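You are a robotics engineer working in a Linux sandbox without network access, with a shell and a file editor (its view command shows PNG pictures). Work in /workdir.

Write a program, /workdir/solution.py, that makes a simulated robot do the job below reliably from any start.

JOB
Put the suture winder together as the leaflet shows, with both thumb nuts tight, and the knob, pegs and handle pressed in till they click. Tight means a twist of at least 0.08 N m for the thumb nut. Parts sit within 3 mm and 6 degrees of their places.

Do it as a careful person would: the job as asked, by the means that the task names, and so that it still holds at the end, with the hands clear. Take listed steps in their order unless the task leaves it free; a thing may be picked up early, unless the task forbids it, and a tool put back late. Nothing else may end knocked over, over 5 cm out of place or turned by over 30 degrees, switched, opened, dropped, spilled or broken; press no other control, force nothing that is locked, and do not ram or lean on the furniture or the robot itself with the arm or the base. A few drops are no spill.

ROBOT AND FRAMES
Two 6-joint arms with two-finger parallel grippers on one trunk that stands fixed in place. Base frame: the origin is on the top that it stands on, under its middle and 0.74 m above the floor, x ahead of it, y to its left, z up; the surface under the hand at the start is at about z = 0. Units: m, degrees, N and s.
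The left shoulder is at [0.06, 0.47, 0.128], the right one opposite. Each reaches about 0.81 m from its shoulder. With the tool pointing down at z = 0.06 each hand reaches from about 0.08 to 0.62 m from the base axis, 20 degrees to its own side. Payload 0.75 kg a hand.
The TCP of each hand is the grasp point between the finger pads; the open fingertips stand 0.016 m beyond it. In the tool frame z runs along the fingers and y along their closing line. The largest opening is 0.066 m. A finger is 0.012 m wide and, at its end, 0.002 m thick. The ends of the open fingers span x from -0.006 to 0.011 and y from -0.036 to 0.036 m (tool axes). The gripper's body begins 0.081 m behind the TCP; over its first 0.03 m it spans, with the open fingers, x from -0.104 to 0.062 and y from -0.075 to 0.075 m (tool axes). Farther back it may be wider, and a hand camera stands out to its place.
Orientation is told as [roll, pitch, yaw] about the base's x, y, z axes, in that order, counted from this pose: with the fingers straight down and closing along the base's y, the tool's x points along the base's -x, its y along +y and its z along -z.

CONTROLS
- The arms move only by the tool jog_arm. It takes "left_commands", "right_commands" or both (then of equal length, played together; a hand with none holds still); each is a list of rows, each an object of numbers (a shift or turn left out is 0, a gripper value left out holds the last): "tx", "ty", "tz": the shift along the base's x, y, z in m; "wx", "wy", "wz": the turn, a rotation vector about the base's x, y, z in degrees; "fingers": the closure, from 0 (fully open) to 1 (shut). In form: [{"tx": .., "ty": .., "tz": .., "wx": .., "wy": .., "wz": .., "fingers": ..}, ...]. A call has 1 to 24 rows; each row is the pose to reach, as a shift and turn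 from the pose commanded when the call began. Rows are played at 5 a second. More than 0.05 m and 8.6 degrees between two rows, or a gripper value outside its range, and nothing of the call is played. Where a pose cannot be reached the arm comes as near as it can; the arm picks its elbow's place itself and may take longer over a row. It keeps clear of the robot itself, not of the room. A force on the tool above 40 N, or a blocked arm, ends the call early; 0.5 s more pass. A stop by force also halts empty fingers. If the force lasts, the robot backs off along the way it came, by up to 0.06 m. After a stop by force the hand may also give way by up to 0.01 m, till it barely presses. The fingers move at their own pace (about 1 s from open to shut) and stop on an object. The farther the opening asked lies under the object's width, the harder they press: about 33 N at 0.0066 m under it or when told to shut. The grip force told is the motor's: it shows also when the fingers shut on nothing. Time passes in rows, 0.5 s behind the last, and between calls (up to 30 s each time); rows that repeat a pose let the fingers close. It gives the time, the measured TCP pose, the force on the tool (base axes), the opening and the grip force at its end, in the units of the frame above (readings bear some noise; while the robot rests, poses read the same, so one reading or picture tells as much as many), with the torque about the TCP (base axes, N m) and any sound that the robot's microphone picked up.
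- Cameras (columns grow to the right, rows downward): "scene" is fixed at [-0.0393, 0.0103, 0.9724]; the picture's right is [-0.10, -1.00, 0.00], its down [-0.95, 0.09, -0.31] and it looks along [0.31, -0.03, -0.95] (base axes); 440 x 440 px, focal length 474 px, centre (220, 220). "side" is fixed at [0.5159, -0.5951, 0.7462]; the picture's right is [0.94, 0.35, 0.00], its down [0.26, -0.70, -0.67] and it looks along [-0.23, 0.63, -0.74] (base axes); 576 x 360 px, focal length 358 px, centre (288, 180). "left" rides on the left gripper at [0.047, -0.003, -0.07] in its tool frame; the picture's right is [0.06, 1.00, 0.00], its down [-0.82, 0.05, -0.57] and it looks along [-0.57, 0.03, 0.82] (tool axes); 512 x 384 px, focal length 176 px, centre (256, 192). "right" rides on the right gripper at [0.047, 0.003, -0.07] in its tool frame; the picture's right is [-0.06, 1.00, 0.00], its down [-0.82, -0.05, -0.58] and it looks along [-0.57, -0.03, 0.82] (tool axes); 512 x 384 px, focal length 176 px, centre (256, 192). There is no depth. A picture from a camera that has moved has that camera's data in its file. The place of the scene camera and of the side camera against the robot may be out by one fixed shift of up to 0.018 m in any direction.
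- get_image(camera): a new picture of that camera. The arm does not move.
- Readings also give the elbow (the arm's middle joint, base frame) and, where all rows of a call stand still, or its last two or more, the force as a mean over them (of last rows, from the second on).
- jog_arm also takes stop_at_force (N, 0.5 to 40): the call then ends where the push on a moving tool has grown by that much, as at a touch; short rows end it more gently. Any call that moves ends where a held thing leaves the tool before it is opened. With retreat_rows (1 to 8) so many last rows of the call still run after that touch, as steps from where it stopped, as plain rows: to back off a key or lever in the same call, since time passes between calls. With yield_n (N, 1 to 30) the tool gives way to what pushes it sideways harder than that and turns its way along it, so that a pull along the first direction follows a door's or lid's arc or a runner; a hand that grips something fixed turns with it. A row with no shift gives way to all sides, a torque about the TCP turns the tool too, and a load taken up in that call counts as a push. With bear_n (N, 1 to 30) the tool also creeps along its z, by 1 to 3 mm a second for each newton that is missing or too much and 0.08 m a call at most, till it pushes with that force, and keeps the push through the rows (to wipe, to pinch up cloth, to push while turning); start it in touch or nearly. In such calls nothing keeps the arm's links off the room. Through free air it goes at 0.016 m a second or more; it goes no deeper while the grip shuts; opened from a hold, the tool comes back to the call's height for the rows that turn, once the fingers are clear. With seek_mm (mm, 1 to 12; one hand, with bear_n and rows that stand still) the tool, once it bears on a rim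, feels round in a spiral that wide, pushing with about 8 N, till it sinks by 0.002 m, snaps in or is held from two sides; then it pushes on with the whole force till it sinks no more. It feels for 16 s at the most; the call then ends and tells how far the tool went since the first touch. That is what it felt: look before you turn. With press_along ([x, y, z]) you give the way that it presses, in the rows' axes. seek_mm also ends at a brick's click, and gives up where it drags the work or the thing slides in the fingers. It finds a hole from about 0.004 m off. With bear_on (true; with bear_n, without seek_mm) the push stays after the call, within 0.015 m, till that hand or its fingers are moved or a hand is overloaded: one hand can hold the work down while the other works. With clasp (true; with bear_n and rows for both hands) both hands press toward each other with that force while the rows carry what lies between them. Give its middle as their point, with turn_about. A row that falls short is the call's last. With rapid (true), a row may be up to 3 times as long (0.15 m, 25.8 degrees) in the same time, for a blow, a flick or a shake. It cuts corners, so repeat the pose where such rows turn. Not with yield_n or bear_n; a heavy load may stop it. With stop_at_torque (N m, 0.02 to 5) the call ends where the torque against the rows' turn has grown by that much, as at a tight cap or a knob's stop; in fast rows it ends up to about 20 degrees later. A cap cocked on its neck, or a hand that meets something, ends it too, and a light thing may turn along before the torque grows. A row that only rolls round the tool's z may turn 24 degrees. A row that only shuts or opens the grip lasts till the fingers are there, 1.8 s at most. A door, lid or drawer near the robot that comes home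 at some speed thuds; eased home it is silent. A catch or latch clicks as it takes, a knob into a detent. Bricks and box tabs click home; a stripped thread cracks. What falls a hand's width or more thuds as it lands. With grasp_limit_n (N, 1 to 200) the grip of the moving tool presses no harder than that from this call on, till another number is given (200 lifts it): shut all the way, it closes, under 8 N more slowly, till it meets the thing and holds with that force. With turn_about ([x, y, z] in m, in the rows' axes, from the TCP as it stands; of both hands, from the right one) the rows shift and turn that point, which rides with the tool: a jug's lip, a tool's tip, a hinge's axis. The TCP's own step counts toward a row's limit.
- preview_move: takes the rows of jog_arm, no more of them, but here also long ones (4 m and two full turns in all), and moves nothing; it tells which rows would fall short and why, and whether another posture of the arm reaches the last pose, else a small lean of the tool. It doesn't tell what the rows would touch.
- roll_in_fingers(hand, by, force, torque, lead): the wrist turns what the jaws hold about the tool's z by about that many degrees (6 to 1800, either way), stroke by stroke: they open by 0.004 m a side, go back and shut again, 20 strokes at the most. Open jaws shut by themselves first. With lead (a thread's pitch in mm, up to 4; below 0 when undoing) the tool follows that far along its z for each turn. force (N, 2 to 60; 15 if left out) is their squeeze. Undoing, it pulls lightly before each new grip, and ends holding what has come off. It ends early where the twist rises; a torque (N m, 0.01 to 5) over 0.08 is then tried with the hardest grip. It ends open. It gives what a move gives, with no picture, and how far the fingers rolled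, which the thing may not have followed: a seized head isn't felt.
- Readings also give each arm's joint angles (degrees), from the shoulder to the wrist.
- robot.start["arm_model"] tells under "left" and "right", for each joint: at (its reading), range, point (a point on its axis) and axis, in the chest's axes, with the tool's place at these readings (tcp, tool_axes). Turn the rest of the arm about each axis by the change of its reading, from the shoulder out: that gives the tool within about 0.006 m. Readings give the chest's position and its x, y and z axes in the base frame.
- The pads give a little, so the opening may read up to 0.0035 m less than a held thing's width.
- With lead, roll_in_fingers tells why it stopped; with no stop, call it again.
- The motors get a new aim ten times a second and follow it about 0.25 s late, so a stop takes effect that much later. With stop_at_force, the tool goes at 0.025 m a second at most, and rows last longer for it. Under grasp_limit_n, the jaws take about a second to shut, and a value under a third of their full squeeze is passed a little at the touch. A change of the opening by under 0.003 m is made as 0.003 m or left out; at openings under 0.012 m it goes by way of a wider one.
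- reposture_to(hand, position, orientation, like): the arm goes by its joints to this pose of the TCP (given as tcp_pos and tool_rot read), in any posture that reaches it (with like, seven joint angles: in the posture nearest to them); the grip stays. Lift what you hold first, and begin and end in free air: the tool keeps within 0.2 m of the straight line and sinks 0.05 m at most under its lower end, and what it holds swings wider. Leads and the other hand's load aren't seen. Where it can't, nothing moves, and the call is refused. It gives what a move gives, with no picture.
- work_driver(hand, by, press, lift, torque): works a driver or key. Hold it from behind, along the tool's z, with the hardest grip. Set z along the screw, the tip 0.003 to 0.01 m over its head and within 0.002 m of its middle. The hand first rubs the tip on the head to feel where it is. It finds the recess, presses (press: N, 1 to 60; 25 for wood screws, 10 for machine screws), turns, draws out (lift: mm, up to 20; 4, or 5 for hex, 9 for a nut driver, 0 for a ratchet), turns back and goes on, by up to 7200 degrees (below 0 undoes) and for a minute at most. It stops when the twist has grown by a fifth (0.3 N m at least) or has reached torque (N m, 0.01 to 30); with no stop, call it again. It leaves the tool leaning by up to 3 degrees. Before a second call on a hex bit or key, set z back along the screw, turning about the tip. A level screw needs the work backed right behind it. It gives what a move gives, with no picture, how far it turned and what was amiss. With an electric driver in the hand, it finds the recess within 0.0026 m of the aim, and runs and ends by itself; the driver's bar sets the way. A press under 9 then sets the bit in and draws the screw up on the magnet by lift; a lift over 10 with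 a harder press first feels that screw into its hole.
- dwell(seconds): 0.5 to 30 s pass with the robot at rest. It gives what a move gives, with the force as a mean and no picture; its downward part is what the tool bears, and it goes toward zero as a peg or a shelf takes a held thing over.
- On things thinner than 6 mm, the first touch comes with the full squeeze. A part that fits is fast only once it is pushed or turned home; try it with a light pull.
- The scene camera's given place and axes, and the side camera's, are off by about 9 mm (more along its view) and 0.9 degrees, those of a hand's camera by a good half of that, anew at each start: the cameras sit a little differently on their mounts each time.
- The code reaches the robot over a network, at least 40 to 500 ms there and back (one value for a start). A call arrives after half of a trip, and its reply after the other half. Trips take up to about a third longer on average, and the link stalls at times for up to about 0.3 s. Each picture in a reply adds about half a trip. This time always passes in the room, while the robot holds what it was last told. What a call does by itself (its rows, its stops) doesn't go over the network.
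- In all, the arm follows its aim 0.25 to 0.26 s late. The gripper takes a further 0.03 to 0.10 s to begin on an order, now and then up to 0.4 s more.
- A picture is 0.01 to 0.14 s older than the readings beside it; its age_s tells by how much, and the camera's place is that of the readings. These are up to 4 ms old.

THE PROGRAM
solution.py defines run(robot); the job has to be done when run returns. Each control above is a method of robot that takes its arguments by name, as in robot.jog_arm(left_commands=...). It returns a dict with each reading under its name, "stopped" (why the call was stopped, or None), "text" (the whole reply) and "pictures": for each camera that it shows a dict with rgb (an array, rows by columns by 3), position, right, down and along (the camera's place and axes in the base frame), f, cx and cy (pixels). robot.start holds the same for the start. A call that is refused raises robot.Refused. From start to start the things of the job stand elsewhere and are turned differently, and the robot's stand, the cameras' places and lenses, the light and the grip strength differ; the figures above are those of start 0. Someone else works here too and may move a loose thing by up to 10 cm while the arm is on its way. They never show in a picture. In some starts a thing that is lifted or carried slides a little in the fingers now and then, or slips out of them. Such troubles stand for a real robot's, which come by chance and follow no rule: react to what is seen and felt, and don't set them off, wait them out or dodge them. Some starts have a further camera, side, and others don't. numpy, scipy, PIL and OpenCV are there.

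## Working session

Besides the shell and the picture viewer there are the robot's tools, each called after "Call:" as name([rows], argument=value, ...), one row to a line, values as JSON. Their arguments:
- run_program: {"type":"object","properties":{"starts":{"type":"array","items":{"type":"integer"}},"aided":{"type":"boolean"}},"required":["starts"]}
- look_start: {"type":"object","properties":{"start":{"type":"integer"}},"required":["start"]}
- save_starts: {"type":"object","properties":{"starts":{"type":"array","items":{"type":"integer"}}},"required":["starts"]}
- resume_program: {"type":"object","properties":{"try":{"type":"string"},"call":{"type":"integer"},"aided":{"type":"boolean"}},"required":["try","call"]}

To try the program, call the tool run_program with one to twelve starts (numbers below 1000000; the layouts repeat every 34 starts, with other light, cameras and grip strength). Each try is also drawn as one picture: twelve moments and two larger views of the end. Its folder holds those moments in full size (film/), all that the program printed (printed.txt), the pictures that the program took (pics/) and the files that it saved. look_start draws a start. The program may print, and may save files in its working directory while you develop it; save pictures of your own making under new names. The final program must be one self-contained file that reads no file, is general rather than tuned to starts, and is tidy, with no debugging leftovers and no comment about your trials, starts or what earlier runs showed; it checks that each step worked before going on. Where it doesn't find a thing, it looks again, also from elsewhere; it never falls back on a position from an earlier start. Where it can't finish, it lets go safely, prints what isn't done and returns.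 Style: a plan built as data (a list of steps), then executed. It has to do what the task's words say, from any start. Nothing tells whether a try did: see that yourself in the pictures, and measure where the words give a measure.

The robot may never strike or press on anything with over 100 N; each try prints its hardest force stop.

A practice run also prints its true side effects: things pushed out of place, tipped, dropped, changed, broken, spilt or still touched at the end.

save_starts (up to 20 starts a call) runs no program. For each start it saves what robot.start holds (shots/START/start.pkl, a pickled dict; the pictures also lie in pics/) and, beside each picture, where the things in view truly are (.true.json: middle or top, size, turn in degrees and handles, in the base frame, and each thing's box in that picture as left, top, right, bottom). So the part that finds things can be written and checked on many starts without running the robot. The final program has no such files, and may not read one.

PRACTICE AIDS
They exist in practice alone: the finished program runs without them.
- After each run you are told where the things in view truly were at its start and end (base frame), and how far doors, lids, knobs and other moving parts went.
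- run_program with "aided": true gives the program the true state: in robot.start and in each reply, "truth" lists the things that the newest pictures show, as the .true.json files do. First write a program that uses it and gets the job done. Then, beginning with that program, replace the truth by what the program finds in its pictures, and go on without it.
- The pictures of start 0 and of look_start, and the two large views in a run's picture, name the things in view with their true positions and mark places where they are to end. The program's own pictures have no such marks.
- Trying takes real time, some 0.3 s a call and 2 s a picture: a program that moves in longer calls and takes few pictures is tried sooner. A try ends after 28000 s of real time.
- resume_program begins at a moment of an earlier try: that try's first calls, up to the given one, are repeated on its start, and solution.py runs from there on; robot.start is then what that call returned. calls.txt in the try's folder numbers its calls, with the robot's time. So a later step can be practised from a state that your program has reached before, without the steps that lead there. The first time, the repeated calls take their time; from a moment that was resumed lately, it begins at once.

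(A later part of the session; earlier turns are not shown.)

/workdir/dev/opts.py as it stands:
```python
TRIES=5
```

```bash
cd /workdir; cat src/k_plan.py; cat dev/main.py dev/lib.py dev/harness.py
```

```text
# ---------------------------------------------------------------- the plan

# The leaflet's steps in order: what is done, to which part, and how.
PLAN = (
    ("mount", "reel", {}),
    ("mount", "axle", {}),
    ("mount", "knob", {"clicks": True, "backed": "axle"}),
    ("mount", "roller", {}),
    ("mount", "winding wheel", {}),
    ("mount", "crank wheel", {}),
    ("mount", "first nut", {}),
    ("tighten", "first nut", {}),
    ("mount", "second nut", {}),
    ("tighten", "second nut", {}),
    ("mount", "handle", {"clicks": True}),
    ("mount", "first peg", {"clicks": True}),
    ("mount", "second peg", {"clicks": True}),
)


def let_go(fitter):
    """Sets down whatever is still held and takes both hands clear."""
    for arm in fitter.arms:
        for action in [functools.partial(fitter.put_down, arm.held)] * bool(arm.held) + [lambda: fitter.world.park(arm)]:
            try:
                action()
            except Trouble as trouble:
                print(f"The {arm.hand} hand isn't clear: {trouble}.")


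def run(robot):
    fitter, to_do = Fitter(World(robot)), list(PLAN)
    try:
        fitter.eyes.look_round()
        while to_do:
            action, name, options = to_do[0]
            getattr(fitter, action)(name, **options)
            print(f"Done: {action} the {name}.")
            to_do.pop(0)
    except Trouble as trouble:
        print(f"Giving up: {trouble}.")
        print("Not done: " + ", ".join(f"{action} the {name}" for action, name, _ in to_do) + ".")
    let_go(fitter)
import traceback
_run=run
_World=World
LAST={}
def run(robot):
    to_file();r=Proxy(robot);t0=time.time()
    class W(_World):
        def __init__(s,rb): super().__init__(rb);LAST['w']=s
    globals()['World']=W
    depth=[0]
    for m in('mount','tighten'):
        def wrap_(f):
            def g(self,name,**k):
                r.tag=name;log('==',f.__name__,name,'call',r.n,'shot',len(SHOTS),'t %.0f'%r.time,'real %.0f'%(time.time()-t0))
                depth[0]+=1
                try: f(self,name,**k)
                except Trouble as t:
                    if depth[0]>1: raise
                    print('Giving (dev goes on):',t);let_go(self)
                finally: depth[0]-=1
            return g
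        setattr(Fitter,m,wrap_(getattr(Fitter,m)))
    try: _run(r)
    except Exception: print(traceback.format_exc()[-1500:])
    finally:
        save_logs(LAST['w']);print('calls',r.n,'shots',len(SHOTS),'real %.0f cpu %.0f'%(time.time()-t0,time.process_time()))
if os.path.exists('/workdir/dev/opts.py'): exec(open('/workdir/dev/opts.py').read())
import pickle,sys,time,glob,os
sys.path.insert(0,'/workdir/tools')
from sheet import sheet
from tr import truth
for f in sorted(glob.glob('/workdir/src/*.py'),key=lambda f:(lambda b:b[0]+(b[1] if b[1]!='_' else '0'))(os.path.basename(f))): exec(compile(open(f).read(),f,'exec'))
np.set_printoptions(precision=2,suppress=True,linewidth=200)
U6=np.array([MM]*3+[DEG]*3)
def rd(o,n): return pose(o[n+'_tcp_pos'],Rotation.from_euler('xyz',o[n+'_tool_rot'],degrees=True).as_matrix()@TOOL_DOWN)
def draw(p,bodies,z=2,crop=None,which=None,reach=3):
    im=cv2.resize(p.rgb.astype(np.uint8),None,fx=z,fy=z,interpolation=cv2.INTER_CUBIC)
    for sh,T in (which or bodies):
        if sh is SHAPES['table'] or isinstance(sh,Balls): continue
        o=Outline(p,sh,T,bodies,reach)
        if not len(o.points): continue
        for u,n,ee in zip(o.pixels,o.normals,o.errors(np.zeros(len(o.points)))):
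            c=(0,255,0) if abs(ee)<0.7 else (255,160,0) if abs(ee)<100 else (255,0,255)
            P=lambda u:tuple((((u+.5)*z-.5)*16).astype(int))
            if .7<abs(ee)<100: cv2.line(im,P(u),P(u-n*ee),c,1,cv2.LINE_AA,4)
            cv2.circle(im,P(u),14,c,-1,cv2.LINE_AA,4)
    if crop is not None: im=im[crop[1]*z:crop[3]*z,crop[0]*z:crop[2]*z]
    return np.ascontiguousarray(im)
KIND={'winder base':'base','yellow line reel':'reel','reel axle':'axle','guide roller':'roller','winding wheel':'winding wheel','crank wheel':'crank wheel','axle knob':'knob','thumb nut':'nut','winding peg':'peg','crank handle':'handle','peg block':'block','leaflet':'leaflet','spool rest':'rest'}
def true_frames(TR):
    """start poses from a truth list -> {name: frame}"""
    out={};rest=[t for t in TR if t['name']=='spool rest']
    for t in TR:
        k=KIND[t['name']];R=rz(t['yaw']*DEG)
        if k in('reel','axle','knob'): R=rz(rest[0]['yaw']*DEG)@ry((-90 if k=='axle' else 90)*DEG)
        if k=='handle': R=R@rx(-90*DEG)
        T=pose(t['centre']-R@SHAPES[k].middle,R)
        if k in('base','rest','block','leaflet'): T=pose((*t['centre'][:2],0),R)
        out[[n for n in THINGS if THINGS[n]==k and n not in out][0]]=T
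    return out
# dev only: call counting, state snapshots, truth seeding
class Proxy:
    def __init__(s,r,n=0): s.r=r;s.n=n;s.start=r.start;s.Refused=r.Refused;s.log=[];s.tag='';s.time=0
    def __getattr__(s,k):
        f=getattr(s.r,k)
        def g(**a):
            s.n+=1;o=f(**a);s.last=o;s.time=o.get('time',s.time)
            s.log.append((s.n,s.tag,k,a,{x:y for x,y in o.items() if x not in('pictures',)}));return o
        return g
def get_state(w):
    nm=lambda p:None if p is None else getattr(p,'name',None) or p.hand
    return dict(n=w.robot.n,cov=w.belief.covariance.copy(),things={n:(t.known,nm(t.parent),t.local.copy(),{k:v for k,v in vars(t).items() if isinstance(v,(bool,int,float,str))}) for n,t in w.things.items()},
        arms={n:dict(err=a.errors.angles.copy(),play=a.play.angles.copy(),cam=a.camera.local.copy(),held=nm(a.held),rest={k:getattr(a,k) for k in('joints','aim','opening','told_mount','extra_lags','gains')}) for n,a in w.arms.items()})
def set_state(w,S):
    look={**w.things,**w.arms,None:None};w.belief.covariance=S['cov'].copy()
    for n,(k,p,l,x) in S['things'].items(): t=w.things[n];vars(t).update(x);t.known,t.parent,t.local=k,look[p],l.copy()
    for n,d in S['arms'].items():
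        a=w.arms[n];a.errors.angles=d['err'].copy();a.play.angles=d['play'].copy();a.camera.local=d['cam'].copy();a.held=look[d['held']]
        for k,v in d['rest'].items(): setattr(a,k,v.copy() if hasattr(v,'copy') else v)
    w.robot.n=S['n']
def snap(w,tag):
    pickle.dump(get_state(w),open(f'state_{tag}.pkl','wb'));open('snaps.txt','a').write(f'{tag}@{w.robot.n} ')
def resumed(robot,path,start):
    r=Proxy(robot);r.start=pickle.load(open(f'/workdir/shots/{start%34}/start.pkl','rb'));w=World(r);set_state(w,pickle.load(open(path,'rb')));return w
SHOTS=[]
_shoot=World.shoot
def shoot_logged(self,arm):
    sh=_shoot(self,arm)
    if isinstance(self.robot,Proxy): SHOTS.append((self.robot.tag,arm.hand,sh.picture.rgb.astype(np.uint8),sh.picture.told,sh.picture.f,get_state(self)))
    return sh
World.shoot=shoot_logged
def save_logs(w): pickle.dump(dict(shots=SHOTS,calls=w.robot.log),open('log.pkl','wb'))
def start_no(): return int(os.getcwd().split('start')[-1].split('_')[0])
def seed_truth(w,s):
    TF=true_frames(truth(s%34))
    for n,T in TF.items(): w.things[n].put(None,T,spread_of((.5,.5,.1),(.05,.05,.5)))
    if 'leaflet' not in TF: w.things['leaflet'].put(None,at_mm(-300,0,0,rz(90*DEG)),spread_of(1,1))
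    B=w.things['block'].frame()
    if 'first peg' not in TF: w.things['first peg'].put(None,B@at_mm(0,0,7),spread_of(1,1))
    if 'second peg' not in TF:
        x=carry(inverse(B),w.things['first peg'].middle())[0]
        w.things['second peg'].put(None,B@at_mm(0 if abs(x)>.02 else -45,0,7),spread_of(1,1))
def old_shot(entry):
    """(world, shot) as they were when a logged picture was taken"""
    tag,hand,rgb,told,f,S=entry;fk=Fake(0);w=World(Proxy(fk));set_state(w,S)
    data=dict(rgb=rgb,f=f,cx=256,cy=192,position=told[:3,3],right=told[:3,0],down=told[:3,1],along=told[:3,2])
    a=w.arms[hand];p=Picture(data);p.balance(a.gains);return w,Shot(a,p,a.joints,a.opening,w.robot_parts(a))
exec(open('/workdir/dev/fake.py').read())
def begin(robot):
    w=World(Proxy(robot))
    for a in w.arms.values(): a.take_aim(np.r_[a.joints[0],PARKED[a.hand][1:5],a.joints[5]])
    for a in w.arms.values(): w.park(a)
    seed_truth(w,start_no())
    for a in w.arms.values():
        sg=SIDES[a.hand]
        for k,(f,lean) in enumerate(((-90,0),(0,30),(170,15),(60,30))):
            q=w.viewpoint(a,w.things['base'].middle(),.25,f*sg*DEG,lean*DEG)
            if q is None: continue
            w.travel(a,q);sh=w.shoot(a);w.measure_fingers(sh);w.measure(sh,w.things['base'])
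        w.park(a)
    return w
def brief(o,h):
    return '%s F%s op%.1f ff%.0f | %s'%((np.array(o[h+'_tcp_pos'])*1000).round(1),np.array(o.get(h+'_mean force',o[h+'_force'])).round(1),o[h+'_opening']*1000,o[h+'_finger_force'],o['stopped'])
def log(*a): print(' '.join(str(round(float(x),2) if isinstance(x,float) else x) for x in a).replace('np.float64',''))
def state(h,t,tag=''):
    a=t.parent;s,o=h.progress(t);print(tag,'short %.1f off %.1f'%(s/MM,o/MM),'F',a.force.round(0),'op %.1f'%(a.opening/MM),a.reply['stopped'] or '')
def said(a):
    T=a['text'];print('   >>',' | '.join(l for l in T.split('\n') if not any(k in l[:24] for k in('left_','right_','chest','joints allow','stops so far')))[:520])
MOVES=[]
_follow=Arm.follow
def follow_logged(self,postures,pace=.04,opening=None,learn=True):
    j0,a0,x0=self.joints.copy(),self.aim.copy(),self.extra_lags.copy();want=np.atleast_2d(postures)-self.errors.angles-self.play.angles
    _follow(self,postures,pace,opening,learn)
    if learn: MOVES.append(dict(hand=self.hand,j0=j0,a0=a0,want=want,j1=self.joints.copy(),a1=self.aim.copy(),pace=pace,x0=x0,n=self.robot.n if isinstance(self.robot,Proxy) else 0))
Arm.follow=follow_logged
def save_logs(w): pickle.dump(dict(shots=SHOTS,calls=w.robot.log,moves=MOVES),open('log.pkl','wb'))

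def tru(w,name):
    k=THINGS[name];T=[t for t in w.robot.last.get('truth',[]) if KIND[t['name']]==k]
    if not T: return None
    t=min(T,key=lambda t:norm(np.array(t['centre'])-w.things[name].middle()));return carry(inverse(w.things['base'].frame()),t['centre'])/MM,t.get('yaw')

import builtins
def to_file():
    F=open('dev.txt','w',buffering=1)
    def pr(*a,**k):
        t=' '.join(map(str,a));F.write(t+'\n')
        if t.startswith(('Mishap','Giving','Not done','Traceback','calls','Skipping','The ')): builtins.print(t)
    globals()['print']=pr
```

```bash
cd /workdir; cat src/g_arm.py src/h_world.py
```

```text
# ---------------------------------------------------------------- moving an arm

ROW_KEYS = ("tx", "ty", "tz", "wx", "wy", "wz")
JOINT_ERRORS = np.diag(np.radians([1.0, 0.8, 0.8, 2.0, 2.0, 2.0]) ** 2)
JOINT_PLAY = np.diag(np.radians([0.05, 0.05, 0.07, 0.1, 0.1, 0.07]) ** 2)
MOUNT_ERRORS = spread_of((5, 4, 6), 0.35)
STIFFNESS = np.array([140.0, 550.0, 450.0, 50.0, 90.0, 12.0])


class Trouble(Exception):
    """A step didn't work out; the text says how."""


class Stopped(Trouble):
    """A move ended early."""


class Slipped(Trouble):
    """A hand lost what it held."""


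def call(robot, control, **arguments):
    try:
        return getattr(robot, control)(**arguments)
    except robot.Refused as refusal:
        raise Stopped(f"the robot refused {control} ({refusal})") from refusal


def within_reach(hand, postures):
    if not np.isfinite(postures).all():
        raise Trouble(f"the {hand} arm can't reach there")
    return postures


def read_pose(reply, hand):
    rotation = Rotation.from_euler("xyz", reply[hand + "_tool_rot"], degrees=True).as_matrix()
    return pose(reply[hand + "_tcp_pos"], rotation @ TOOL_DOWN)


def usual_lags(hand, joints):
    """How far each joint's aim must lead it to turn it backward and forward, against friction and weight."""
    points, _, tool = chain(hand, joints)
    reach = np.hypot(*(0.4 * points[2] + 0.35 * points[4] + 0.25 * tool[:3, 3] - SHOULDERS[hand])[:2])
    return np.radians([[-0.2, -0.9 - 5.2 * reach, -0.85, -0.2, -0.2, -0.25], [0.2, -0.3, 0.0, 0.2, 0.1, 0.25]])


class Arm:
    """One arm: what it reads, what it was told, and where its tool truly is."""

    def __init__(self, robot, hand, belief):
        self.robot, self.hand, self.belief = robot, hand, belief
        self.errors, self.play = JointErrors(belief, JOINT_ERRORS), JointErrors(belief, JOINT_PLAY)
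        self.joints = self.aim = backward(hand, read_pose(robot.start, hand))
        self.opening = robot.start[hand + "_opening"]
        self.told_mount = inverse(read_pose(robot.start, hand)) @ Picture(robot.start["pictures"][hand]).told
        self.camera = Node(belief, self, self.told_mount, MOUNT_ERRORS)
        self.fingers = Node(belief, self, np.eye(4), np.zeros((6, 6)))
        self.extra_lags = np.zeros((2, 6))
        self.gains, self.trail = np.ones(3), []
        self.partner, self.held, self.held_width, self.clicks = None, None, 0.0, 0
        self.reply, self.force = robot.start, np.zeros(3)

    def forget(self):
        self.belief.reset(self.errors, JOINT_ERRORS)
        self.belief.reset(self.camera, MOUNT_ERRORS)

    def posture(self):
        """The true joint angles."""
        return self.joints + self.errors.angles + self.play.angles

    def frame(self):
        return forward(self.hand, self.posture())

    def motion(self, point):
        out = np.zeros((6, len(self.belief.covariance)))
        out[:, self.errors.slot] = out[:, self.play.slot] = jacobian(self.hand, self.posture(), point)
        return out

    def balls(self, opening=None):
        """Balls, in tool axes, that cover the hand and what it holds."""
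        balls = hand_balls(self.opening if opening is None else opening)
        if self.held:
            points = carry(self.held.local, self.held.shape.skin(0.008)[0])
            balls = np.vstack([balls, np.c_[points, np.full(len(points), 0.002)]])
        return balls

    def moved_to(self, joints):
        kept = np.exp(-abs(joints - self.joints).sum() / (25 * DEG) - 0.05)
        self.play.angles *= kept
        self.belief.reset(self.play, (1 - kept ** 2) * JOINT_PLAY, kept)
        self.joints = joints

    def read(self, reply, aim):
        """Takes in a call's reply and what the call commanded."""
        self.moved_to(backward(self.hand, read_pose(reply, self.hand)))
        self.reply, self.opening, self.aim = reply, reply[self.hand + "_opening"], aim
        self.force = np.array(reply[self.hand + "_force"])
        self.clicks += any(word in str(reply.get("heard", "")) for word in ("snap", "click"))

    def check_hold(self, reply):
        if self.held and (self.opening < 0.4 * self.held_width or "left the tool" in str(reply["stopped"])):
            raise Slipped(f"the {self.release().name} slipped out of the {self.hand} hand")

    def release(self):
        thing, self.held = self.held, None
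        thing.put(None, thing.frame(), spread_of(1.5, 2))
        return thing

    def lags(self):
        return usual_lags(self.hand, self.joints) + self.extra_lags

    def still(self):
        """The aim at which the arm neither sinks nor rises."""
        return self.joints + self.lags().mean(0)

    def take_aim(self, aim):
        """Sets the command outright, by the joints."""
        tool = forward(self.hand, within_reach(self.hand, aim))
        angles = Rotation.from_matrix(tool[:3, :3] @ TOOL_DOWN).as_euler("xyz", degrees=True)
        self.read(call(self.robot, "reposture_to", hand=self.hand, position=tool[:3, 3].tolist(),
                       orientation=angles.tolist(), like=list(self.reply[self.hand + "_joint angles"])), aim)

    def settle(self, reply):
        """Stops and the robot's own routines shift the command by an unknown amount: sets one that holds still."""
        self.read(reply, self.aim)
        self.take_aim(self.still())

    def act(self, tool, **options):
        """Calls one of the robot's own routines."""
        reply = call(self.robot, tool, **options)
        for arm in (self, self.partner)[:1 + ("passed its limit" in str(reply["stopped"]))]:
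            arm.settle(reply)
        self.check_hold(reply)
        return reply

    def rows(self, aims, opening=None):
        start = forward(self.hand, self.aim)
        rows = [dict(zip(ROW_KEYS, (difference(tool, start) / np.repeat([1, DEG], 3)).tolist()))
                for tool in forward(self.hand, within_reach(self.hand, aims))]
        if opening is not None:
            for row in rows:
                row["fingers"] = float(np.clip(1 - opening / FULL_OPENING, 0, 1))
        return rows

    def paced(self, aims, pace):
        """Aims along the way through the given ones, with no more than `pace` metres of travel for each row."""
        way = np.vstack([self.aim, aims])
        fine = np.vstack([np.linspace(a, b, 12, endpoint=False) for a, b in zip(way, way[1:])] + [way[-1]])
        tools = forward(self.hand, fine)
        turns = Rotation.from_matrix(tools[1:, :3, :3] @ tools[:-1, :3, :3].swapaxes(1, 2)).magnitude()
        shifts = np.linalg.norm(np.diff(tools[:, :3, 3], axis=0), axis=1)
        swings = abs(np.diff(fine, axis=0) / [1, 1, 1, 1.3, 1.3, 1.3]).max(1)
        run = np.r_[0, np.cumsum(np.max([shifts / pace, turns / (7 * DEG), swings / (6 * DEG)], 0) + 1e-9)]
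        marks = np.linspace(0, run[-1], int(np.ceil(run[-1])) + 1)[1:]
        return np.stack([np.interp(marks, run, column) for column in fine.T], -1)

    def jog(self, aims, opening=None, rows=18, **options):
        """Plays one row for each aim, up to `rows` in a call; gives the reason if it is stopped."""
        for batch in np.array_split(aims, int(np.ceil(len(aims) / rows))):
            if stopped := jog_together({self: batch}, opening, **options):
                return stopped
        return None

    def aims_for(self, postures):
        """Aims that lead the joints through true postures, allowing for their lag."""
        joints = np.asarray(postures) - self.errors.angles - self.play.angles
        lag, aims = self.aim - self.joints, []
        for before, after in zip(np.vstack([self.joints, joints]), joints):
            low, high = usual_lags(self.hand, after) + self.extra_lags
            share = (abs(after - before) / (0.08 * DEG)).clip(0, 1) ** 2
            lag = lag + share * (np.where(after > before, high, low) - lag)
            aims.append(after + lag)
        return np.array(aims)

    def follow(self, postures, pace=0.04, opening=None, learn=True):
        """Moves through true postures in free air."""
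        start = self.posture()
        way = np.vstack([start, within_reach(self.hand, postures)])
        way = np.vstack([np.linspace(a, b, 2 + int(abs(b - a).max() / (3 * DEG)))[1:] for a, b in zip(way, way[1:])])
        aims = self.paced(self.aims_for(way), pace)
        if stopped := self.jog(np.vstack([aims, aims[-1]]), opening):
            raise Stopped(f"the {self.hand} arm {stopped}")
        last_step = way[-1] - (way[-2] if len(way) > 1 else start)
        if learn:
            miss = (way[-1] - self.posture()).clip(-0.6 * DEG, 0.6 * DEG) * (abs(last_step) > 0.08 * DEG)
            self.extra_lags[(last_step > 0).astype(int), range(6)] += miss * [0.2, 0.6, 0.25, 0.1, 0.15, 0.1]
            self.extra_lags = self.extra_lags.clip(-1.5 * DEG, 1.5 * DEG)

    def line(self, goal, step=0.01):
        """True postures along the straight way from the tool's pose to goal."""
        start = self.frame()
        way = difference(goal, start)
        shares = np.linspace(0, 1, 2 + int(max(norm(way[:3]) / step, norm(way[3:]) / (3 * DEG))))[1:]
        postures = backward(self.hand, np.array([nudged(start, share * way) for share in shares]))
        if leeway(postures).min() < -8 * DEG or abs(np.diff(postures, axis=0, prepend=[self.posture()])).max() > 1:
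            raise Trouble(f"the {self.hand} arm can't go straight there")
        return postures

    def slide(self, goal, pace=0.02, within=np.inf, **options):
        """Goes straight to a pose, and again if it ends further off than `within`."""
        for _ in range(3):
            self.follow(self.line(goal), pace, **options)
            if norm(difference(goal, self.frame())[:3]) < within:
                return

    def roll(self, angle, step=20 * DEG, **options):
        """Turns the last joint alone; gives the reason if it is stopped."""
        shares = np.linspace(0, 1, 1 + int(np.ceil(abs(angle) / step + 1e-6)))[1:]
        aims = self.aim + np.outer(shares * angle, np.eye(6)[5])
        return self.jog(aims, rows=int(min(170 * DEG / step, 16)), **options)

    def set_fingers(self, opening, **options):
        self.jog(np.tile(self.still(), (2, 1)), opening, **options)

    def give(self, force, point):
        """How far the aims must lead the joints for the hand to push with a force at a point."""
        return jacobian(self.hand, self.posture(), point)[:3].T @ force / STIFFNESS

    def leaning(self, tool, way):
        """The aim for a true pose at which each joint is about to give in to a move along `way`."""
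        here, ahead = backward(self.hand, shifted(tool, np.outer((0, 0.002), way)))
        low, high = self.lags()
        share = ((ahead - here) / (0.16 * DEG) + 0.5).clip(0, 1)
        return here - self.errors.angles - self.play.angles + low + share * (high - low)

    def eased(self):
        """The aim with the push taken off."""
        return self.joints + (self.aim - self.joints).clip(*self.lags())


def jog_together(aims, opening=None, **options):
    """Plays rows for one arm or both, as many for each; gives the reason if it is stopped."""
    first = next(iter(aims))
    commands = {arm.hand + "_commands": arm.rows(way, opening) for arm, way in aims.items()}
    reply = call(first.robot, "jog_arm", **commands, **options)
    if reply["stopped"]:
        for arm in (first, first.partner):
            arm.settle(reply)
    for arm, way in aims.items():
        if not reply["stopped"]:
            arm.read(reply, way[-1])
        arm.check_hold(reply)
    return reply["stopped"]


# ---------------------------------------------------------------- looking

THINGS = {"base": "base", "leaflet": "leaflet", "rest": "rest", "block": "block", "reel": "reel", "axle": "axle",
          "knob": "knob", "roller": "roller", "winding wheel": "winding wheel", "crank wheel": "crank wheel",
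          "first nut": "nut", "second nut": "nut", "handle": "handle", "first peg": "peg", "second peg": "peg"}
PARKED = {hand: backward(hand, at_mm(300, 440 * side, 330, TOOL_DOWN)) for hand, side in SIDES.items()}
FIXTURES = Shape(lathe("mask", [(58, 0), (58, 25), (40, 70), (26, 90), (26, 900)])
                 + [solid for x, y, _ in SHOULDERS.values() for solid in
                    lathe("mask", [(105, 0), (105, 40), (80, 80), (70, 190)], (x / MM, y / MM, 0))
                    + box("mask", (x / MM - 200, x / MM), (y / MM - 70, y / MM + 70), (0, 80))])
SWEEP = np.array([1, 1, 1, 0.5, 0.5, 0.3])
LANDMARKS = ("base", "rest", "block")
ON_TABLE = spread_of((3, 3, 0.15), (0.05, 0.05, 3))


@dataclass(eq=False)
class Shot:
    """A hand camera's picture with the arm's state when it was taken."""
    arm: Arm
    picture: Picture
    joints: np.ndarray
    opening: float
    robot_parts: list

    def fresh(self):
        return self.joints is self.arm.joints

    def posture(self):
        return self.joints + self.arm.errors.angles + self.fresh() * self.arm.play.angles

    def frame(self):
        return forward(self.arm.hand, self.posture()) @ self.arm.camera.local

    def motion(self, point):
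        arm, out = self.arm, np.zeros((6, len(self.arm.belief.covariance)))
        out[:, arm.errors.slot] = jacobian(arm.hand, self.posture(), point)
        out[:, arm.play.slot] = self.fresh() * out[:, arm.errors.slot]
        out[:, arm.camera.slot] = arm.camera.own_motion(point, forward(arm.hand, self.posture()))
        return out

    def noise(self, thing):
        """What a fit may be off by; a thing's distance is only as good as the model's size."""
        noise = spread_of(0.1, 0.05) if self.fresh() else spread_of(0.7, 0.12)
        ray = carry(inverse(self.frame()), thing.middle()) * 0.2 * MM / thing.shape.radius
        return noise + np.pad(np.outer(ray, ray), (0, 3))


def shortest_way(lengths, passable):
    """The stops on the shortest way from stop 0 to stop 1; a link is only checked when a way needs it."""
    passable = functools.cache(passable)
    for _ in range(1200):
        before, way = dijkstra(lengths, indices=0, return_predecessors=True)[1], [1]
        while way[-1] > 0:
            way.append(int(before[way[-1]]))
        if way[-1] < 0:
            break
        blocked = [link for link in zip(way, way[1:]) if not passable(*sorted(link))]
        if not blocked:
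            return way[-2::-1]
        for link in blocked:
            lengths[link] = lengths[link[::-1]] = 0
    return []


class World:
    def __init__(self, robot):
        self.robot, self.belief = robot, Belief()
        self.arms = {hand: Arm(robot, hand, self.belief) for hand in SIDES}
        self.things = {name: Thing(self.belief, name, kind) for name, kind in THINGS.items()}
        for arm, partner in itertools.permutations(self.arms.values()):
            arm.partner = partner

    def known(self):
        return [thing for thing in self.things.values() if thing.known]

    def bodies(self, shot, without=()):
        """Everything that is expected in a picture, in the camera's frame."""
        things = [(thing.shape, thing.frame()) for thing in self.known() if thing not in without]
        view = inverse(shot.frame())
        return ([(SHAPES["table"], view), (fingers_at(shot.opening), inverse(shot.arm.camera.local))]
                + [(shape, view @ frame) for shape, frame in shot.robot_parts + things])

    def robot_parts(self, arm):
        """What an arm's camera may see of the robot, apart from its own fingers."""
        other = arm.partner
        balls = [np.c_[arm_balls(other.hand, other.posture(), BODY_BALLS[::3] + [0, 0, 0, 0.008])],
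                 np.c_[arm_balls(arm.hand, arm.posture(), np.zeros((0, 4)))][:-3]]
        return [(Balls(np.vstack(balls)), np.eye(4)), (FIXTURES, np.eye(4)), (fingers_at(other.opening), other.frame())]

    def shoot(self, arm):
        picture = Picture(self.robot.get_image(camera=arm.hand)["pictures"][arm.hand])
        arm.moved_to(backward(arm.hand, picture.told @ inverse(arm.told_mount)))
        shot = Shot(arm, picture, arm.joints, arm.opening, self.robot_parts(arm))
        pixels = np.mgrid[8:picture.size[0]:12, 8:picture.size[1]:12].reshape(2, -1).T
        depth, paint = cast(self.bodies(shot), picture.rays(pixels))
        colours = picture.smooth[pixels[:, 1], pixels[:, 0]][(paint == PAINT["table"]) & (depth < 0.6)]
        colours = colours[(abs(hue(colours) - PAINT_MEAN[PAINT["table"]]) < [0.8, 0.17, 0.17]).all(1)]
        if len(colours) > 60:
            arm.gains = TABLE_COLOUR / np.median(colours[colours[:, 1] >= np.median(colours[:, 1])], axis=0)
        picture.balance(arm.gains)
        return shot

    def outline_fit(self, shot, thing, guess=None):
        """Fits a thing's outline to the picture, near where it is believed to be or near a guess."""
        view = inverse(shot.frame())
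        start, doubt = view @ thing.frame(), self.belief.doubt(thing, shot) + shot.noise(thing)
        if guess is not None:
            start, doubt = view @ guess, spread_of((4, 4, 10), 3)
        found = fit(shot.picture, thing.shape, start, doubt, self.bodies(shot, [thing]))
        found.pull += found.information @ difference(start, view @ thing.frame())
        return found

    def believe(self, shot, thing, found, least_share=0.5):
        if found.share >= least_share:
            self.belief.update(thing, shot, found, shot.noise(thing))
        return found.share >= least_share

    def measure(self, shot, thing):
        """Believes what a picture shows of a thing if its outline lies well on the edges."""
        return self.believe(shot, thing, self.outline_fit(shot, thing))

    def track(self, shot, thing, doubt, far_doubt=None):
        """Measures a thing that may have shifted by about `doubt` or, if that fits much better, by far more."""
        thing.loosen(doubt)
        found = self.outline_fit(shot, thing)
        self.shares = round(found.share, 2)  # dev
        if found.points > 12 and found.share < 0.8:
            covariance = self.belief.covariance.copy()
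            thing.loosen(15 * doubt if far_doubt is None else far_doubt)
            far = self.outline_fit(shot, thing)
            self.shares = (round(found.share, 2), round(far.share, 2))  # dev
            if far.share > max(found.share + 0.15, 0.55 if far_doubt is None else 0.7):
                log("   shifted", thing.name, self.shares, difference(far.frame, found.frame) / U6)
                return self.believe(shot, thing, far)
            self.belief.covariance = covariance
        return self.believe(shot, thing, found)

    def turn_round(self, shot, thing):
        """Believes a lying part to be the other way round if its outline fits clearly better so; tells if it is."""
        frame = thing.frame()
        pivot = pose(carry(frame, np.array(LOOKS[thing.kind].anchor) * MM))
        turned = pivot @ pose(rotation=rz(np.pi)) @ inverse(pivot) @ frame
        shares = [self.outline_fit(shot, thing, guess).share for guess in (frame, turned)]
        log("   ends", np.array(shares))
        if abs(frame[2, 2]) < 0.5 and shares[1] > max(shares[0] + 0.12, 0.7):
            thing.put(None, turned, ON_TABLE)
            thing.ends_known = True
            return True
        return False

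    def measure_fingers(self, shot):
        arm = shot.arm
        found = fit(shot.picture, fingers_at(shot.opening), inverse(arm.camera.local),
                    self.belief.doubt(arm.fingers, arm.camera), [])
        if found.share < 0.8:
            return False
        self.belief.update(arm.fingers, arm.camera, found)
        return True

    # ------------------------------------------------------------ getting about

    def obstacles(self, arm, without=(), other_at=None):
        """What an arm must keep clear of; as long as the leaflet isn't found, that is all under its height."""
        points = [thing.points() for thing in self.known() if thing not in without and thing is not arm.held]
        if not self.things["leaflet"].known:
            roof = np.mgrid[-0.5:0.8:0.02, -0.7:0.7:0.02, 0.275:0.28].reshape(3, -1).T
            points.append(roof[norm_of(roof - SHOULDERS[arm.hand]) > 0.33])
        other = arm.partner
        middles, radii = arm_balls(other.hand, other.posture() if other_at is None else other_at, other.balls())
        small = radii < 0.011
        return Obstacles(np.vstack(points + [middles[small]]), np.c_[middles, radii + 0.012][~small])

    def route(self, arm, goal, obstacles, opening, room):
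        """Postures that take the arm to goal with room to spare: the shortest way over a map of possible stops."""
        start, balls = arm.posture(), arm.balls(opening)

        def gaps(postures):
            return obstacles.gaps(*arm_balls(arm.hand, postures, balls), far=0.03)

        ends, end_tools = gaps(np.array([start, goal])), forward(arm.hand, np.array([start, goal]))

        def spare(postures):
            """Near the ends of the way there need be no more room than at the ends."""
            apart = cdist(forward(arm.hand, postures)[:, :3, 3], end_tools[:, :3, 3])
            return gaps(postures) - np.minimum(room, (np.minimum(0.6 * ends, ends - 0.001) + 0.15 * apart).min(1))

        def free(a, b):
            way = np.linspace(a, b, 2 + int(abs((b - a) * SWEEP).max() / (1.5 * DEG)))
            return all(spare(way[::stride]).min() >= 0 for stride in (6, 1))

        if free(start, goal):
            return [goal]
        chance, stops = np.random.default_rng(len(arm.trail)), arm.trail[-30:]
        for tool, posture in zip(end_tools, (start, goal)):
            ways = np.vstack([EZ, -tool[:3, 2], 0.6 * (rz(np.arange(6) * 60 * DEG) @ [1, 0, 1])])
            stops += list(backward(arm.hand, shifted(tool, np.vstack([0.05 * ways, 0.12 * ways[:2]]))))
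            stops += list(posture + np.outer((8, 18, 32, 50), [0, -1, 0.15, 0, 0.3, 0]) * DEG)
        stops += [np.r_[waist, np.radians([-8, elbow, 0, wrist, roll])] for waist in np.linspace(start[0], goal[0], 5)
                  for elbow, wrist in ((78, 100), (55, 118)) for roll in (-90, 0, 90)]
        for count in (0, 60, 300):
            stops += list(start + chance.random((count, 1)) * (goal - start) + chance.normal(size=(count, 6)) * 0.35)
            places = np.array([stop for stop in stops if leeway(stop) > 0] + [start])
            places = np.vstack([start, goal, places[spare(places) >= 0]])
            if way := shortest_way(cdist(places * SWEEP, places * SWEEP) + 0.05, lambda a, b: free(*places[[a, b]])):
                return places[way]
        return None

    def travel(self, arm, goal, opening=None):
        """Takes the arm to a posture by a free way."""
        for attempt in range(3):
            widest, obstacles = max(arm.opening, opening or 0), self.obstacles(arm)
            ways = (self.route(arm, goal, obstacles, widest, room) for room in (0.022, 0.012))
            way = next((way for way in ways if way is not None), None)
            if way is None:
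                raise Trouble(f"there is no free way for the {arm.hand} arm")
            arm.trail += list(way)
            try:
                return arm.follow(way, (0.03 if arm.held else 0.045) / (1 + attempt), opening)
            except Stopped:
                if attempt == 2:
                    raise

    def park(self, arm):
        if abs(PARKED[arm.hand] - arm.posture()).max() > 5 * DEG:
            self.travel(arm, PARKED[arm.hand])

    def bring(self, arm, goal, opening=None):
        """Takes an arm to a posture with the other one out of its way."""
        self.park(arm.partner)
        self.travel(arm, goal, opening)

    def viewpoint(self, arm, point, distance, facing=None, lean=0.0):
        """A free posture from which the hand's camera sees a point, looking along `facing` if it can."""
        turns = rz(np.radians(np.arange(0, 360, 20)))
        leans = np.radians([0, 15, 30, 45])
        rotations = (turns[:, None, None] @ ry(leans)[:, None] @ turns.swapaxes(1, 2)[:, None, None]
                     @ turns @ TOOL_DOWN)
        rotations, tilts = rotations.reshape(-1, 3, 3), np.tile(np.repeat(leans, len(turns)), len(turns))
        sight = arm.camera.local[:3, 3] + distance * unit([-0.2, 0, 1])
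        postures = backward(arm.hand, pose(point - rotations @ sight, rotations))
        if facing is None:
            costs = 0.2 * abs(postures - arm.posture()).sum(1)
        else:
            costs = np.linalg.norm(rotations[:, :2, 0] + [np.cos(facing), np.sin(facing)], axis=1)
        costs = costs + 2 * abs(tilts - lean)
        usable = np.flatnonzero(leeway(postures) > 4 * DEG)
        obstacles = self.obstacles(arm, other_at=PARKED[arm.partner.hand])
        order = usable[np.argsort(costs[usable])]
        for batch in np.array_split(order, len(order) // 12 + 1)[:20]:
            free = obstacles.gaps(*arm_balls(arm.hand, postures[batch], arm.balls(FULL_OPENING)), far=0.03) > 0.02 if len(batch) else []
            if np.any(free):
                return postures[batch[free][0]]
        return None
```

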